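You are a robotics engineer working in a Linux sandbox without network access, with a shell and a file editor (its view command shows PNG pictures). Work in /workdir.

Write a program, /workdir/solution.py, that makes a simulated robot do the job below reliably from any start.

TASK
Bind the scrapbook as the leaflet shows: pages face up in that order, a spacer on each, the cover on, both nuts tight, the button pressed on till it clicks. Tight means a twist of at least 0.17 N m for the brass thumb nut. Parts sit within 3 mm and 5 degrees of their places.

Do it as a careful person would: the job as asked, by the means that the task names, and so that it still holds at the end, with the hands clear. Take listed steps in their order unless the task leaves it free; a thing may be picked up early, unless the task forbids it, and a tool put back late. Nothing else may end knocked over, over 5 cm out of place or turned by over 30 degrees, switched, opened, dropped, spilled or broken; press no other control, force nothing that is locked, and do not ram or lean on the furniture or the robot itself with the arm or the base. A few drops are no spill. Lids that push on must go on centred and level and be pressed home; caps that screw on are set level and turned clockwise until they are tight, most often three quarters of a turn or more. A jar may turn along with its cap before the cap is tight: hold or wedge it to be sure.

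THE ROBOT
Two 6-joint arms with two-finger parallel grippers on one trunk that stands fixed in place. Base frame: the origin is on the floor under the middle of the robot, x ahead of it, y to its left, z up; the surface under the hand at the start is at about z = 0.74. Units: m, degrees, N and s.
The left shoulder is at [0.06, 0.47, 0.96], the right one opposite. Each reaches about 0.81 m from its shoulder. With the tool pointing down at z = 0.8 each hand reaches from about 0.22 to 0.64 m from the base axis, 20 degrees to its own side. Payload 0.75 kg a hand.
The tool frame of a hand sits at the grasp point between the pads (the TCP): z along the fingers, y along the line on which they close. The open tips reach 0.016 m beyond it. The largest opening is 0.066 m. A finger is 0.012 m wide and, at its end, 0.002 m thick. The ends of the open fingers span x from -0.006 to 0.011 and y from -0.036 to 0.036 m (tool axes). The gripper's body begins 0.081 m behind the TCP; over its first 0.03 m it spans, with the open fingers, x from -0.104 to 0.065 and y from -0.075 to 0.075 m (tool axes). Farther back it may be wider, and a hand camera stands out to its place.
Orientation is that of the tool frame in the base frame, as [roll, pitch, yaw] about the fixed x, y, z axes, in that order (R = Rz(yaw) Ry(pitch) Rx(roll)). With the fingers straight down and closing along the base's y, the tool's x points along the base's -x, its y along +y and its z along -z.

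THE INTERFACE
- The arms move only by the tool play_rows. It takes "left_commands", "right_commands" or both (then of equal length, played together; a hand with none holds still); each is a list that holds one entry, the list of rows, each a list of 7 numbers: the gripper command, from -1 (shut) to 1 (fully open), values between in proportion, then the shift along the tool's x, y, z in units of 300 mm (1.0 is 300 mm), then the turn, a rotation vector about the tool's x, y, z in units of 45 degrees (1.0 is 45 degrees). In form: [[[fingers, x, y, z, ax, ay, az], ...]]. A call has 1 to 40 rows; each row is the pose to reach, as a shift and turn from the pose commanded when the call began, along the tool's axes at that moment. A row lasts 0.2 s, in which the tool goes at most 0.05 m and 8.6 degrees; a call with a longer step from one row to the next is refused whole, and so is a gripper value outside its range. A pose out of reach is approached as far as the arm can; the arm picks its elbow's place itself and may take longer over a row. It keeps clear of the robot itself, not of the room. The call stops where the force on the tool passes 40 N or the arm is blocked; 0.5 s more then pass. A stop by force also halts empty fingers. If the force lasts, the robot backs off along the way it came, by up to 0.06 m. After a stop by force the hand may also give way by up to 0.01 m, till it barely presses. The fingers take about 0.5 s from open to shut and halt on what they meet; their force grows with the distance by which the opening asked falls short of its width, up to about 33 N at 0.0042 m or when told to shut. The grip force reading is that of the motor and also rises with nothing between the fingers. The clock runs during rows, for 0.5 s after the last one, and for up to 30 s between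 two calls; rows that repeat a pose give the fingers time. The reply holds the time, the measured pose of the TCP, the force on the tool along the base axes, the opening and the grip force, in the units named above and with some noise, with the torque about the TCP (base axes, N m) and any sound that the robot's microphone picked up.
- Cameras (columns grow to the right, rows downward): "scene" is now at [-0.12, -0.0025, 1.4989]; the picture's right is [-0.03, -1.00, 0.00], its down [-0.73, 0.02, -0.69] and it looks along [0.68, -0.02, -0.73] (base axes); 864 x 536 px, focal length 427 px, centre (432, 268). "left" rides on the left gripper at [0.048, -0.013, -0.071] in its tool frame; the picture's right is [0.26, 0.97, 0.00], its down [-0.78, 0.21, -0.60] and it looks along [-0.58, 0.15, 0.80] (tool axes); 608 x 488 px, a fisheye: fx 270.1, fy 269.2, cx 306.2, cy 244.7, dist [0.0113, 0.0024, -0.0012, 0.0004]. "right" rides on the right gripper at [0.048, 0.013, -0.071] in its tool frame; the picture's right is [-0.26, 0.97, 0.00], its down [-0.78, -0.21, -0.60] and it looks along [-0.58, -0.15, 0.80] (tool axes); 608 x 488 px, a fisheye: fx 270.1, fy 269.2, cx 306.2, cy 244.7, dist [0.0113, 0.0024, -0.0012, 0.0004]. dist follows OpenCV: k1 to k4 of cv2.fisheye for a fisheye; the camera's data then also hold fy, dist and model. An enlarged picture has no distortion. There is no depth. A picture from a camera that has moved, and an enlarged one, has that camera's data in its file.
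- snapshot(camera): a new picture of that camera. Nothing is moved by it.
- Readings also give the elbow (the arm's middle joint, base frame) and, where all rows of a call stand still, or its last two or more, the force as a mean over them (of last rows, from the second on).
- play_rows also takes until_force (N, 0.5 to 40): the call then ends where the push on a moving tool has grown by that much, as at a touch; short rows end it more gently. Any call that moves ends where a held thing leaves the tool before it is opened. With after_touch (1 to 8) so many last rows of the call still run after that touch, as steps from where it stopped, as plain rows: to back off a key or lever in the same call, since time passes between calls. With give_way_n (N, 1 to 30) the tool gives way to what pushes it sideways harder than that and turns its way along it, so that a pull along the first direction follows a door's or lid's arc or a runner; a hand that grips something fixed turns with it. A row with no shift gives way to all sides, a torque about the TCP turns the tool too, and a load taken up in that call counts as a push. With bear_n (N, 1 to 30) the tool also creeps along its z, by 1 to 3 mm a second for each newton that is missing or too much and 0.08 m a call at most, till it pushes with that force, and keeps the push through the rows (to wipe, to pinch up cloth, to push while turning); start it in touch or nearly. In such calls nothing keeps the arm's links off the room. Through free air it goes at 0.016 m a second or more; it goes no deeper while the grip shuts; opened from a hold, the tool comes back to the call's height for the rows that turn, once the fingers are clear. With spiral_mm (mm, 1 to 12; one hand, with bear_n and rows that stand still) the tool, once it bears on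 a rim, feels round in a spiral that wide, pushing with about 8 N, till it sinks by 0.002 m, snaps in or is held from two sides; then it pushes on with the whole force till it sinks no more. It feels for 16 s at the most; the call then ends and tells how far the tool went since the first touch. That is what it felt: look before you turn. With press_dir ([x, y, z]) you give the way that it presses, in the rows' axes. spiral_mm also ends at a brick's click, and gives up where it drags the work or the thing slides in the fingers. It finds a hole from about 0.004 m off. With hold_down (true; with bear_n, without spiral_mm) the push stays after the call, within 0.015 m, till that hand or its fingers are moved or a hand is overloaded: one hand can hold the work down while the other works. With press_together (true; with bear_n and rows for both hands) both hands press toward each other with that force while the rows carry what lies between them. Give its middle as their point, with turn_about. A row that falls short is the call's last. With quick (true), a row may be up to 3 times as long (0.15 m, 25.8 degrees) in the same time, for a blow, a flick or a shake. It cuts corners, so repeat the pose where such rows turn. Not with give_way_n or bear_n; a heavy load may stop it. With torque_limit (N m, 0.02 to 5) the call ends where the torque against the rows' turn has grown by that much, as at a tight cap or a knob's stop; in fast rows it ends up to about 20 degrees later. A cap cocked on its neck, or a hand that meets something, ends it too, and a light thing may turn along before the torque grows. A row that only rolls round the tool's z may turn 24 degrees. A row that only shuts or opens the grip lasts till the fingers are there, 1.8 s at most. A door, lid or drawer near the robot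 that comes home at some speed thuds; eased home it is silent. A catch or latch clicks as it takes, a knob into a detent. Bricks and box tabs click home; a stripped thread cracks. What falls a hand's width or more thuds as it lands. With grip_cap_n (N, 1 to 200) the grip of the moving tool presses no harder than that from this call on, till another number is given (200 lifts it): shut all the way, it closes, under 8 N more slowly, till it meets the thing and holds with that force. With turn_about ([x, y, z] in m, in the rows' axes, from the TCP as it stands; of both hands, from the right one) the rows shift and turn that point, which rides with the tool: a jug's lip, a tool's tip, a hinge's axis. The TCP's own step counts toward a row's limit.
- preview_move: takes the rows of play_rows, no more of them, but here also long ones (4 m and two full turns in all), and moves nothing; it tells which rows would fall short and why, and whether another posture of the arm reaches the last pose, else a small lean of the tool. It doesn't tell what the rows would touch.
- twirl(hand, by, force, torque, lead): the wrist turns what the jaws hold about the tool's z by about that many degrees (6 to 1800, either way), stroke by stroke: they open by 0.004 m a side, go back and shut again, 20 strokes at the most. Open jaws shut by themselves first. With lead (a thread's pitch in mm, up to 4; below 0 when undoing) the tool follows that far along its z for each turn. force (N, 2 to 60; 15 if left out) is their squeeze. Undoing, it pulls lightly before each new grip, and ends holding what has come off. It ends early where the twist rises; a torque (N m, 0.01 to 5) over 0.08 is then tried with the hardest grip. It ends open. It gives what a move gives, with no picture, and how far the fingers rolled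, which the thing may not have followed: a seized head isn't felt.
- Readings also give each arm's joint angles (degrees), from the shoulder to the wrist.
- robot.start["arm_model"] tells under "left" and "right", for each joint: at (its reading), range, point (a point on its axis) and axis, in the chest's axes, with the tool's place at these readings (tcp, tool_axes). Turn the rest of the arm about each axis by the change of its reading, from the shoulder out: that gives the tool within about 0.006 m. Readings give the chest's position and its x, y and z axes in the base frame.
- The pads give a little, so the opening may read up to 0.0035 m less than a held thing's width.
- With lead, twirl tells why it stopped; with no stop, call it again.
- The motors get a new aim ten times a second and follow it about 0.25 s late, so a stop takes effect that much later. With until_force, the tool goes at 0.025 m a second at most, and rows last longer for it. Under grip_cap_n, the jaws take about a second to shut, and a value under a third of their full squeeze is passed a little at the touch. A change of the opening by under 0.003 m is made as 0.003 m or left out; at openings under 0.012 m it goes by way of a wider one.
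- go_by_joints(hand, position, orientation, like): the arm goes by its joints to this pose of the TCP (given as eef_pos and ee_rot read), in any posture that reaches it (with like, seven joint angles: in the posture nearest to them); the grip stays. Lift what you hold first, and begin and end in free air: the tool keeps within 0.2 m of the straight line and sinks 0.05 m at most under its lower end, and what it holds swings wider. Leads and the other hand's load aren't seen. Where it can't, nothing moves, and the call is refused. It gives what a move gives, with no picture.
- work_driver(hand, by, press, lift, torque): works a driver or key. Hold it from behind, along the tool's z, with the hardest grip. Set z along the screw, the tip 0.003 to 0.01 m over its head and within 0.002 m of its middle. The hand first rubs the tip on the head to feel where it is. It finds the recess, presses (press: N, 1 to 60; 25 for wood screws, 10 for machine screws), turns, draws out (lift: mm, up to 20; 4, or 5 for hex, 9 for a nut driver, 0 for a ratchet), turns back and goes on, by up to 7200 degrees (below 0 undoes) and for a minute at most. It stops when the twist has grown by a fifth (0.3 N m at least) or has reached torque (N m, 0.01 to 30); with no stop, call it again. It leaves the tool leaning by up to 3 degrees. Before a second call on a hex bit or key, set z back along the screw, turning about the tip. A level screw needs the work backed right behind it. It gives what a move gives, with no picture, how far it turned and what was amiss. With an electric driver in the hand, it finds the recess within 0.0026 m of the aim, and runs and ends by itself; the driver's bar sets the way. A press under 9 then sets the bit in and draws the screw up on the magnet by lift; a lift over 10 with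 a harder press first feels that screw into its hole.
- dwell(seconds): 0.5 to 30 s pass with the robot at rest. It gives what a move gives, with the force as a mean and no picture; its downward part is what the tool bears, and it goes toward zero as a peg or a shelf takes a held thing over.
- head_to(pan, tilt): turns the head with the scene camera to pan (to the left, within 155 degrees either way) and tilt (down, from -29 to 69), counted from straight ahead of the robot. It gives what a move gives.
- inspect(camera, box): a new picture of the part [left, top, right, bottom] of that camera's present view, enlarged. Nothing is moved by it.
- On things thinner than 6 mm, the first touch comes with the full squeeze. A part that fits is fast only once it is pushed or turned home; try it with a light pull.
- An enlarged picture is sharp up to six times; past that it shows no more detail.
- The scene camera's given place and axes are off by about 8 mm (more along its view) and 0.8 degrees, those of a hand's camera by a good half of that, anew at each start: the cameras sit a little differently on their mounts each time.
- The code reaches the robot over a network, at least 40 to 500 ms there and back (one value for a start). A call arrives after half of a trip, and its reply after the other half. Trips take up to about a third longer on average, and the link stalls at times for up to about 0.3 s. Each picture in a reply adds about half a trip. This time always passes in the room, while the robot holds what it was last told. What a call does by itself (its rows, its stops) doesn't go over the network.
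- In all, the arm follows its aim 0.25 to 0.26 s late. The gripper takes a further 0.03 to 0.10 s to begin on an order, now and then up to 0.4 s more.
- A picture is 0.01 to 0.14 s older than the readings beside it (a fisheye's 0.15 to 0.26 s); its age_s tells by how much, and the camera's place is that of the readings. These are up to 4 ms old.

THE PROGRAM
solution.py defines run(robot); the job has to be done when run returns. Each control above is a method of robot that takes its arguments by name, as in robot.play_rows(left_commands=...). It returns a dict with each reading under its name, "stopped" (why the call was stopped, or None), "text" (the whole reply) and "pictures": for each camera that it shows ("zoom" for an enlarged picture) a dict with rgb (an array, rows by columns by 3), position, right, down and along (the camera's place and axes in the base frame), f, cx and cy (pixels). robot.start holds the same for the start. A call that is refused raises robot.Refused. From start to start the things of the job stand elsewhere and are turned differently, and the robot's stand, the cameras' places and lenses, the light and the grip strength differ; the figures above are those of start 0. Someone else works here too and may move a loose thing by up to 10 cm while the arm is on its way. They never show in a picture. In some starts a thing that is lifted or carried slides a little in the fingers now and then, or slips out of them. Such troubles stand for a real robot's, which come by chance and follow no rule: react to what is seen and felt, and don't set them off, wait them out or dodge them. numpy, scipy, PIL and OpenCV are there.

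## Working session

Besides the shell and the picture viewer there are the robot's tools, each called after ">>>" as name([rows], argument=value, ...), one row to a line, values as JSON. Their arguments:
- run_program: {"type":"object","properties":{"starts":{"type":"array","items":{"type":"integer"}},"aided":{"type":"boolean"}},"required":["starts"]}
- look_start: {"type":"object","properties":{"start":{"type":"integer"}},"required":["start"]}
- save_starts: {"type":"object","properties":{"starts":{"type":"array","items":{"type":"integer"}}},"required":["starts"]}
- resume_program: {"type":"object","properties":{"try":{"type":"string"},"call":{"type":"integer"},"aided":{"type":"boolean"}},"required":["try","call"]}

Start 0 reads:
t: 0.0
left_eef_pos: [0.3431, 0.0802, 0.9825]
left_ee_rot: [179.2, -0.4, 179.9]
left_wrist_force: [0.3, 0.4, -0.2]
left_moment: [-0.01, 0.01, -0.02]
left_finger_gap: 0.066
left_grip_force: 0.0
left_joint angles: [54.0, 26.2, 0.0, 67.8, -0.1, 86.9, 53.8]
left_elbow: [0.169, 0.3202, 1.2029]
right_eef_pos: [0.3544, -0.2201, 0.983]
right_ee_rot: [-179.5, -0.5, -179.7]
right_wrist_force: [0.5, -0.3, 0.4]
right_moment: [-0.01, -0.03, -0.01]
right_finger_gap: 0.066
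right_grip_force: 0.1
right_joint angles: [40.3, 7.1, 0.0, 95.9, 0.0, 77.8, 40.0]
right_elbow: [0.1339, -0.4082, 1.2501]
chest position: [0.0002, -0.0001, 0.9601]
chest axes: [[1.0, 0.0004, 0.0], [-0.0004, 1.0, 0.0], [0.0, 0.0, 1.0]]
head pan, tilt: [-1.6, 46.8]
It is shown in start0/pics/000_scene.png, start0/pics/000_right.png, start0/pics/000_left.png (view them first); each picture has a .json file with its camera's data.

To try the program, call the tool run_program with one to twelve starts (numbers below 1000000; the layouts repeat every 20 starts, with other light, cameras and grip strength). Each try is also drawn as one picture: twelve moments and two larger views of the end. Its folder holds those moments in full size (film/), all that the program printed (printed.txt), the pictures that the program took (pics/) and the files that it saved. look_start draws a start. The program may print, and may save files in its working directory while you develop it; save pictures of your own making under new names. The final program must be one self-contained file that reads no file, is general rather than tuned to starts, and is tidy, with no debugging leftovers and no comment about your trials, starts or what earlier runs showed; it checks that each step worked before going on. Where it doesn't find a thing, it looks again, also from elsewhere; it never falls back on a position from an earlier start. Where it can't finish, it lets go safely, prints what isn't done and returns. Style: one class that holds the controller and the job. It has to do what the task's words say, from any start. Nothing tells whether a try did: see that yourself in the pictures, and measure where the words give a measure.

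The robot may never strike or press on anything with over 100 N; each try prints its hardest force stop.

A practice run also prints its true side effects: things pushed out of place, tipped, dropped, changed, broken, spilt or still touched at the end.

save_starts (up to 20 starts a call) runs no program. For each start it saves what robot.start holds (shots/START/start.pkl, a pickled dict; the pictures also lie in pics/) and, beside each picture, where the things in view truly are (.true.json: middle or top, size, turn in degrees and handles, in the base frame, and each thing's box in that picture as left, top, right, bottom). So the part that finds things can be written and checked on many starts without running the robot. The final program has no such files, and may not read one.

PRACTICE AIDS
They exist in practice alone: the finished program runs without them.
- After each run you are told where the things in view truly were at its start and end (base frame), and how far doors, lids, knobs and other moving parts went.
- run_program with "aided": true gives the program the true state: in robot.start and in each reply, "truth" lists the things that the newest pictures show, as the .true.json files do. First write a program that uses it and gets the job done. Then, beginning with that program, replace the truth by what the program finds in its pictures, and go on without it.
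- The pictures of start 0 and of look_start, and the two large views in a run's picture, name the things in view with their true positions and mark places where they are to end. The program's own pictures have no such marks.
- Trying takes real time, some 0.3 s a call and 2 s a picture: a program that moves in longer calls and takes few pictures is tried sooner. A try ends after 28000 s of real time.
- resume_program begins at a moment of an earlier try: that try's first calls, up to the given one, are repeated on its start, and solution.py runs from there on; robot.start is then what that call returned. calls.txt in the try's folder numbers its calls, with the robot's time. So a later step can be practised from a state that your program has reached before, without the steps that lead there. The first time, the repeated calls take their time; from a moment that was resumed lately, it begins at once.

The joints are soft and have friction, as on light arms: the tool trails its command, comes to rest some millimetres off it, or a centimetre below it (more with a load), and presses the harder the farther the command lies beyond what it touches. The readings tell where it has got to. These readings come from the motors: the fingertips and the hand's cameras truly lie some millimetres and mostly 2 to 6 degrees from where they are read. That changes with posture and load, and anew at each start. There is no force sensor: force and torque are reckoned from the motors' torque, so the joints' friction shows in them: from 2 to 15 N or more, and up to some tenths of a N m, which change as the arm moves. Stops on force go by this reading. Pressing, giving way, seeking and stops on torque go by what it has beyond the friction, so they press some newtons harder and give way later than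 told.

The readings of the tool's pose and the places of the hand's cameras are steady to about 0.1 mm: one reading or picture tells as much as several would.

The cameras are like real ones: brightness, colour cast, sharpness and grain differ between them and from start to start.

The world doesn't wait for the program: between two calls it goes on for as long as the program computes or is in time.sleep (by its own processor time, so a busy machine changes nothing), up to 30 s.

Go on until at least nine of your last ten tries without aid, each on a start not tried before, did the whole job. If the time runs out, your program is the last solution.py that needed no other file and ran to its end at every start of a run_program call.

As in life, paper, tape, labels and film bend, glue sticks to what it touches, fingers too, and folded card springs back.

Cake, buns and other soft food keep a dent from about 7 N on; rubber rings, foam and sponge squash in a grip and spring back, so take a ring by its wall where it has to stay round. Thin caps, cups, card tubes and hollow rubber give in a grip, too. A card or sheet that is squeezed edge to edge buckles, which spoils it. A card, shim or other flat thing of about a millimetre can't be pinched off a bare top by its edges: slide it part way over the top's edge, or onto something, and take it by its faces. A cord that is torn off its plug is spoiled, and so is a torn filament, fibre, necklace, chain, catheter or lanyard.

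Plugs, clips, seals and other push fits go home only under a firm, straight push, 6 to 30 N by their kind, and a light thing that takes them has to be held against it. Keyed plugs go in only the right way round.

```bash
cd /workdir; ls -laR . | head -50; cat start0/pics/*.json; nproc; free -g; python3 -V; pip list 2>/dev/null
```

```text
.:
total 16
drwxr-xr-x  4 agent agent 4096 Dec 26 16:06 .
drwxr-xr-x 22 root  root  4096 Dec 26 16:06 ..
drwxr-xr-x  2 agent agent 4096 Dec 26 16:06 pics
drwxr-xr-x  3 agent agent 4096 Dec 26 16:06 start0

./pics:
total 8
drwxr-xr-x 2 agent agent 4096 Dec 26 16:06 .
drwxr-xr-x 4 agent agent 4096 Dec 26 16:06 ..

./start0:
total 12
drwxr-xr-x 3 agent agent 4096 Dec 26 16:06 .
drwxr-xr-x 4 agent agent 4096 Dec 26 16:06 ..
drwxr-xr-x 2 agent agent 4096 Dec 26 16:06 pics

./start0/pics:
total 1496
drwxr-xr-x 2 agent agent   4096 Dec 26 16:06 .
drwxr-xr-x 3 agent agent   4096 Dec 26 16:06 ..
-rw-r--r-- 1 agent agent    272 Jan  1  1970 000_left.json
-rw-r--r-- 1 agent agent 468482 Jan  1  1970 000_left.png
-rw-r--r-- 1 agent agent    275 Jan  1  1970 000_right.json
-rw-r--r-- 1 agent agent 454075 Jan  1  1970 000_right.png
-rw-r--r-- 1 agent agent    198 Jan  1  1970 000_scene.json
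-rw-r--r-- 1 agent agent 584127 Jan  1  1970 000_scene.png
{"position": [0.2957, 0.067, 1.0522], "right": [-0.2543, 0.967, 0.0152], "down": [0.7814, 0.1962, 0.5925], "along": [0.5699, 0.1625, -0.8055], "f": 270.1, "cx": 306.2, "cy": 244.7, "fy": 269.2, "dist": [0.0113, 0.0024, -0.0012, 0.0004], "model": "fisheye", "age_s": 0.203}{"position": [0.3067, -0.207, 1.0538], "right": [0.2507, 0.968, -0.0118], "down": [0.7828, -0.1955, 0.5908], "along": [0.5696, -0.1573, -0.8067], "f": 270.1, "cx": 306.2, "cy": 244.7, "fy": 269.2, "dist": [0.0113, 0.0024, -0.0012, 0.0004], "model": "fisheye", "age_s": 0.223}{"position": [-0.12, -0.0025, 1.4989], "right": [-0.0277, -0.9996, 0.0], "down": [-0.7283, 0.0201, -0.685], "along": [0.6847, -0.0189, -0.7286], "f": 426.9, "cx": 432.0, "cy": 268.0, "age_s": 0.042}2
               total        used        free      shared  buff/cache   available
Mem:               3           0           3           0           0           3
Swap:              0           0           0
Python 3.13.15
```

View /workdir/start0/pics/000_scene.png

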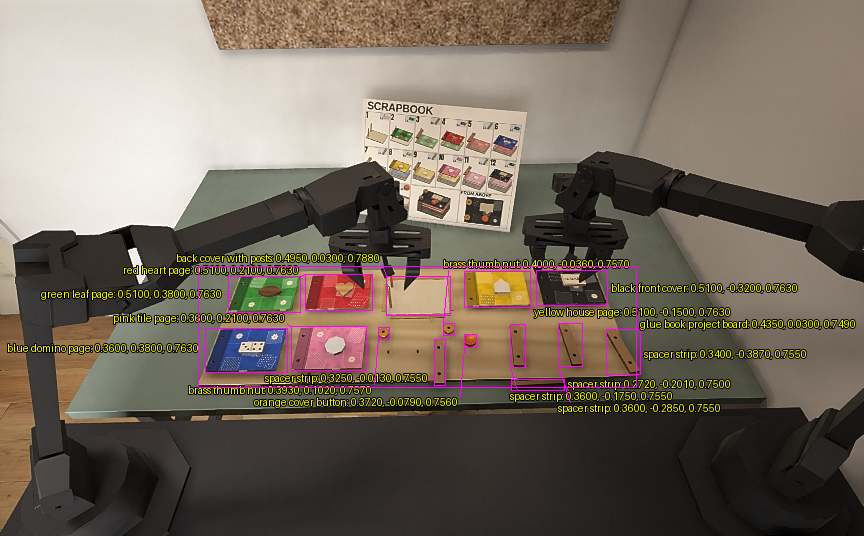

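View /workdir/start0/pics/000_right.png

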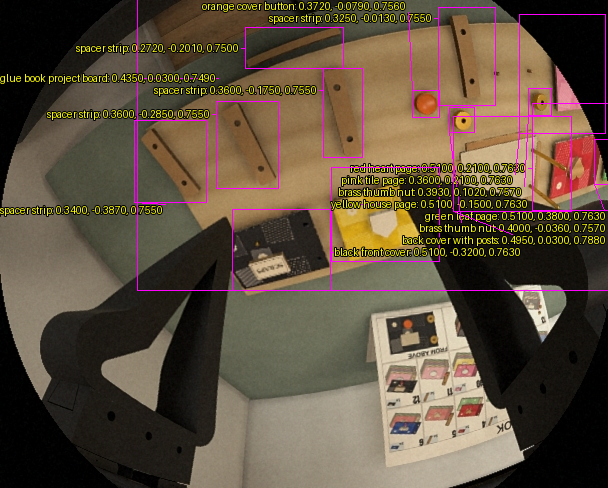

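View /workdir/start0/pics/000_left.png

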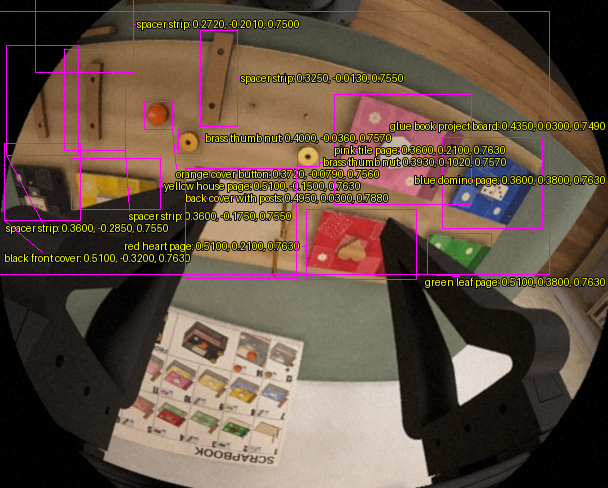

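>>> save_starts(starts=[0,1,2,3,4,5,6,7,8,9,10,11,12,13,14,15,16,17,18,19])

```text
shots/0: start.pkl, pics/000_scene.true.json, pics/000_right.true.json, pics/000_left.true.json
shots/1: start.pkl, pics/000_scene.true.json, pics/000_right.true.json, pics/000_left.true.json
shots/2: start.pkl, pics/000_scene.true.json, pics/000_right.true.json, pics/000_left.true.json
shots/3: start.pkl, pics/000_scene.true.json, pics/000_right.true.json, pics/000_left.true.json
shots/4: start.pkl, pics/000_scene.true.json, pics/000_right.true.json, pics/000_left.true.json
shots/5: start.pkl, pics/000_scene.true.json, pics/000_right.true.json, pics/000_left.true.json
shots/6: start.pkl, pics/000_scene.true.json, pics/000_right.true.json, pics/000_left.true.json
shots/7: start.pkl, pics/000_scene.true.json, pics/000_right.true.json, pics/000_left.true.json
shots/8: start.pkl, pics/000_scene.true.json, pics/000_right.true.json, pics/000_left.true.json
shots/9: start.pkl, pics/000_scene.true.json, pics/000_right.true.json, pics/000_left.true.json
shots/10: start.pkl, pics/000_scene.true.json, pics/000_right.true.json, pics/000_left.true.json
shots/11: start.pkl, pics/000_scene.true.json, pics/000_right.true.json, pics/000_left.true.json
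shots/12: start.pkl, pics/000_scene.true.json, pics/000_right.true.json, pics/000_left.true.json
shots/13: start.pkl, pics/000_scene.true.json, pics/000_right.true.json, pics/000_left.true.json
shots/14: start.pkl, pics/000_scene.true.json, pics/000_right.true.json, pics/000_left.true.json
shots/15: start.pkl, pics/000_scene.true.json, pics/000_right.true.json, pics/000_left.true.json
shots/16: start.pkl, pics/000_scene.true.json, pics/000_right.true.json, pics/000_left.true.json
shots/17: start.pkl, pics/000_scene.true.json, pics/000_right.true.json, pics/000_left.true.json
shots/18: start.pkl, pics/000_scene.true.json, pics/000_right.true.json, pics/000_left.true.json
shots/19: start.pkl, pics/000_scene.true.json, pics/000_right.true.json, pics/000_left.true.json
```

>>> look_start(start=1)

```text
t: 0.0
left_eef_pos: [0.3458, 0.0657, 1.0225]
left_ee_rot: [179.2, -0.6, 179.7]
left_wrist_force: [0.3, -0.3, -0.1]
left_moment: [0.0, 0.0, -0.01]
left_finger_gap: 0.066
left_grip_force: 0.0
left_joint angles: [54.7, 29.7, 0.0, 54.3, 0.1, 97.0, 54.4]
left_elbow: [0.176, 0.306, 1.1909]
right_eef_pos: [0.3034, -0.1817, 1.0762]
right_ee_rot: [-179.3, -0.4, -179.8]
right_wrist_force: [-0.3, -0.3, -0.5]
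right_moment: [0.02, 0.0, 0.0]
right_finger_gap: 0.066
right_grip_force: 0.1
right_joint angles: [49.9, 4.1, 0.0, 81.9, -0.1, 94.9, 49.7]
right_elbow: [0.112, -0.4082, 1.255]
chest position: [0.0, 0.0, 0.96]
chest axes: [[1.0, 0.0, 0.0], [0.0, 1.0, 0.0], [0.0, 0.0, 1.0]]
head pan, tilt: [10.7, 58.5]
pictures: runs/002_start1/pics/000_scene.png, runs/002_start1/pics/000_right.png, runs/002_start1/pics/000_left.png
```

```bash
cd /workdir; cat shots/0/pics/000_scene.true.json; echo; python3 -c "
import pickle
d=pickle.load(open('shots/0/start.pkl','rb'))
for k,v in d.items():
    if k!='pictures': print(k,repr(v))
print(d['pictures']['left'].keys())
"; python3 -c "import cv2,scipy,numpy,PIL;print(cv2.__version__,scipy.__version__,numpy.__version__,PIL.__version__)"; python3 -c "import matplotlib"; python3 -c "import torch"; python3 -c "import sklearn"
```

```text
{"time_s": 0.0, "things": [{"name": "green leaf page", "centre": [0.51, 0.38, 0.763], "size": [0.14, 0.1, 0.011], "yaw": -90.0, "tilt": 0, "foot_top_z": [0.758, 0.769], "box": [228, 276, 300, 312]}, {"name": "spacer strip", "centre": [0.325, -0.013, 0.755], "size": [0.02, 0.1, 0.008], "yaw": -91.0, "tilt": 0, "foot_top_z": [0.751, 0.759], "box": [434, 339, 445, 385]}, {"name": "red heart page", "centre": [0.51, 0.21, 0.763], "size": [0.14, 0.1, 0.011], "yaw": -90.0, "tilt": 0, "foot_top_z": [0.758, 0.769], "box": [305, 274, 372, 310]}, {"name": "spacer strip", "centre": [0.36, -0.175, 0.755], "size": [0.02, 0.1, 0.008], "yaw": -93.0, "tilt": 0, "foot_top_z": [0.751, 0.759], "box": [510, 324, 525, 367]}, {"name": "blue domino page", "centre": [0.36, 0.38, 0.763], "size": [0.14, 0.1, 0.011], "yaw": -90.0, "tilt": 0, "foot_top_z": [0.758, 0.769], "box": [205, 328, 287, 372]}, {"name": "spacer strip", "centre": [0.272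, -0.201, 0.75], "size": [0.02, 0.1, 0.008], "yaw": 2.0, "tilt": 90, "foot_top_z": [0.74, 0.76], "box": [511, 379, 564, 390]}, {"name": "yellow house page", "centre": [0.51, -0.15, 0.763], "size": [0.14, 0.1, 0.011], "yaw": -90.0, "tilt": 0, "foot_top_z": [0.758, 0.769], "box": [464, 271, 530, 307]}, {"name": "spacer strip", "centre": [0.36, -0.285, 0.755], "size": [0.02, 0.1, 0.008], "yaw": -87.0, "tilt": 0, "foot_top_z": [0.751, 0.759], "box": [558, 323, 582, 366]}, {"name": "pink tile page", "centre": [0.36, 0.21, 0.763], "size": [0.14, 0.1, 0.011], "yaw": -90.0, "tilt": 0, "foot_top_z": [0.758, 0.769], "box": [291, 326, 366, 370]}, {"name": "spacer strip", "centre": [0.34, -0.387, 0.755], "size": [0.02, 0.1, 0.008], "yaw": 101.0, "tilt": 0, "foot_top_z": [0.751, 0.759], "box": [606, 329, 640, 374]}, {"name": "black front cover", "centre": [0.51, -0.32, 0.763], "size": [0.14, 0.1, 0.011], "yaw": -90.0, "tilt": 0, "foot_top_z": [0.758, 0.769], "box": [536, 270, 607, 305]}, {"name": "brass thumb nut", "centre": [0.4, -0.036, 0.757], "size": [0.024, 0.024, 0.013], "yaw": 88.0, "tilt": 0, "foot_top_z": [0.751, 0.764], "box": [443, 323, 454, 335]}, {"name": "brass thumb nut", "centre": [0.393, 0.102, 0.757], "size": [0.024, 0.024, 0.013], "yaw": 35.0, "tilt": 0, "foot_top_z": [0.751, 0.764], "box": [378, 327, 389, 339]}, {"name": "orange cover button", "centre": [0.372, -0.079, 0.756], "size": [0.026, 0.026, 0.01], "yaw": -96.0, "tilt": 0, "foot_top_z": [0.751, 0.761], "box": [464, 334, 476, 347]}, {"name": "glue book project board", "centre": [0.435, 0.03, 0.749], "size": [0.86, 0.3, 0.019], "yaw": -90.0, "tilt": 0, "foot_top_z": [0.74, 0.759], "box": [198, 266, 636, 387]}, {"name": "back cover with posts", "centre": [0.495, 0.03, 0.788], "size": [0.14, 0.1, 0.074], "yaw":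 -90.0, "tilt": 0, "foot_top_z": [0.751, 0.825], "box": [386, 276, 450, 315]}]}
stopped None
text 't: 0.0\nleft_eef_pos: [0.3431, 0.0802, 0.9825]\nleft_ee_rot: [179.2, -0.4, 179.9]\nleft_wrist_force: [0.3, 0.4, -0.2]\nleft_moment: [-0.01, 0.01, -0.02]\nleft_finger_gap: 0.066\nleft_grip_force: 0.0\nleft_joint angles: [54.0, 26.2, 0.0, 67.8, -0.1, 86.9, 53.8]\nleft_elbow: [0.169, 0.3202, 1.2029]\nright_eef_pos: [0.3544, -0.2201, 0.983]\nright_ee_rot: [-179.5, -0.5, -179.7]\nright_wrist_force: [0.5, -0.3, 0.4]\nright_moment: [-0.01, -0.03, -0.01]\nright_finger_gap: 0.066\nright_grip_force: 0.1\nright_joint angles: [40.3, 7.1, 0.0, 95.9, 0.0, 77.8, 40.0]\nright_elbow: [0.1339, -0.4082, 1.2501]\nchest position: [0.0002, -0.0001, 0.9601]\nchest axes: [[1.0, 0.0004, 0.0], [-0.0004, 1.0, 0.0], [0.0, 0.0, 1.0]]\nhead pan, tilt: [-1.6, 46.8]'
t 0.0
left_eef_pos [0.3431, 0.0802, 0.9825]
left_ee_rot [179.2, -0.4, 179.9]
left_wrist_force [0.3, 0.4, -0.2]
left_moment [-0.01, 0.01, -0.02]
left_finger_gap 0.066
left_grip_force 0.0
left_joint angles [54.0, 26.2, 0.0, 67.8, -0.1, 86.9, 53.8]
left_elbow [0.169, 0.3202, 1.2029]
right_eef_pos [0.3544, -0.2201, 0.983]
right_ee_rot [-179.5, -0.5, -179.7]
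right_wrist_force [0.5, -0.3, 0.4]
right_moment [-0.01, -0.03, -0.01]
right_finger_gap 0.066
right_grip_force 0.1
right_joint angles [40.3, 7.1, 0.0, 95.9, 0.0, 77.8, 40.0]
right_elbow [0.1339, -0.4082, 1.2501]
chest position [0.0002, -0.0001, 0.9601]
chest axes [[1.0, 0.0004, 0.0], [-0.0004, 1.0, 0.0], [0.0, 0.0, 1.0]]
head pan, tilt [-1.6, 46.8]
arm_model {'left': {'at': [54.04, 26.17, 0.01, 67.85, -0.06, 86.89, 53.85], 'range': [[-175.0, 175.0], [-104.0, 70.0], [0.0, 0.0], [2.0, 178.0], [-175.0, 175.0], [-105.0, 126.0], [-175.0, 175.0]], 'point': [[0.06, 0.47, -0.048], [0.06, 0.47, 0.0], [0.06, 0.47, 0.0], [0.1691, 0.3196, 0.243], [0.2862, 0.1582, 0.229], [0.3448, 0.0774, 0.222], [0.3439, 0.0788, 0.1172]], 'axis': [[0.0, 0.0, -1.0], [0.8094, 0.5872, 0.0], [0.0, 0.0, 0.0], [0.8094, 0.5872, 0.0], [-0.5858, 0.8074, 0.07], [0.8095, 0.5872, 0.001], [0.0085, -0.0134, 0.9999]], 'slides': [False, False, False, False, False, False, False], 'tcp': [0.3432, 0.0801, 0.0223], 'tool_axes': [[-1.0, 0.0025, 0.0078], [0.0026, 0.9999, 0.0134], [-0.0077, 0.0134, -0.9999]]}, 'right': {'at': [40.32, 7.12, 0.0, 95.9, -0.04, 77.76, 40.01], 'range': [[-175.0, 175.0], [-104.0, 70.0], [0.0, 0.0], [2.0, 178.0], [-175.0, 175.0], [-105.0, 126.0], [-175.0, 175.0]], 'point': [[0.06, -0.47, -0.048], [0.06, -0.47, 0.0], [0.06, -0.47, 0.0], [0.1334, -0.4077, 0.2903], [0.282, -0.2816, 0.2453], [0.3563, -0.2186, 0.2227], [0.3552, -0.2196, 0.118]], 'axis': [[0.0, 0.0, 1.0], [-0.647, 0.7625, 0.0], [0.0, 0.0, 0.0], [-0.647, 0.7625, 0.0], [0.7429, 0.6304, -0.2252], [-0.6471, 0.7624, -0.0006], [-0.0099, -0.0093, -0.9999]], 'slides': [False, False, False, False, False, False, False], 'tcp': [0.3544, -0.2205, 0.023], 'tool_axes': [[-0.9999, -0.0046, 0.0092], [-0.0047, 0.9999, -0.0092], [-0.0091, -0.0093, -0.9999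]]}}
dict_keys(['position', 'right', 'down', 'along', 'f', 'cx', 'cy', 'fy', 'dist', 'model', 'age_s', 'rgb'])
4.12.0 1.16.1 2.3.5 12.3.0Traceback (most recent call last):
  File "<string>", line 1, in <module>
    import matplotlib
ModuleNotFoundError: No module named 'matplotlib'
Traceback (most recent call last):
  File "<string>", line 1, in <module>
    import torch
ModuleNotFoundError: No module named 'torch'
Traceback (most recent call last):
  File "<string>", line 1, in <module>
    import sklearn
ModuleNotFoundError: No module named 'sklearn'
```

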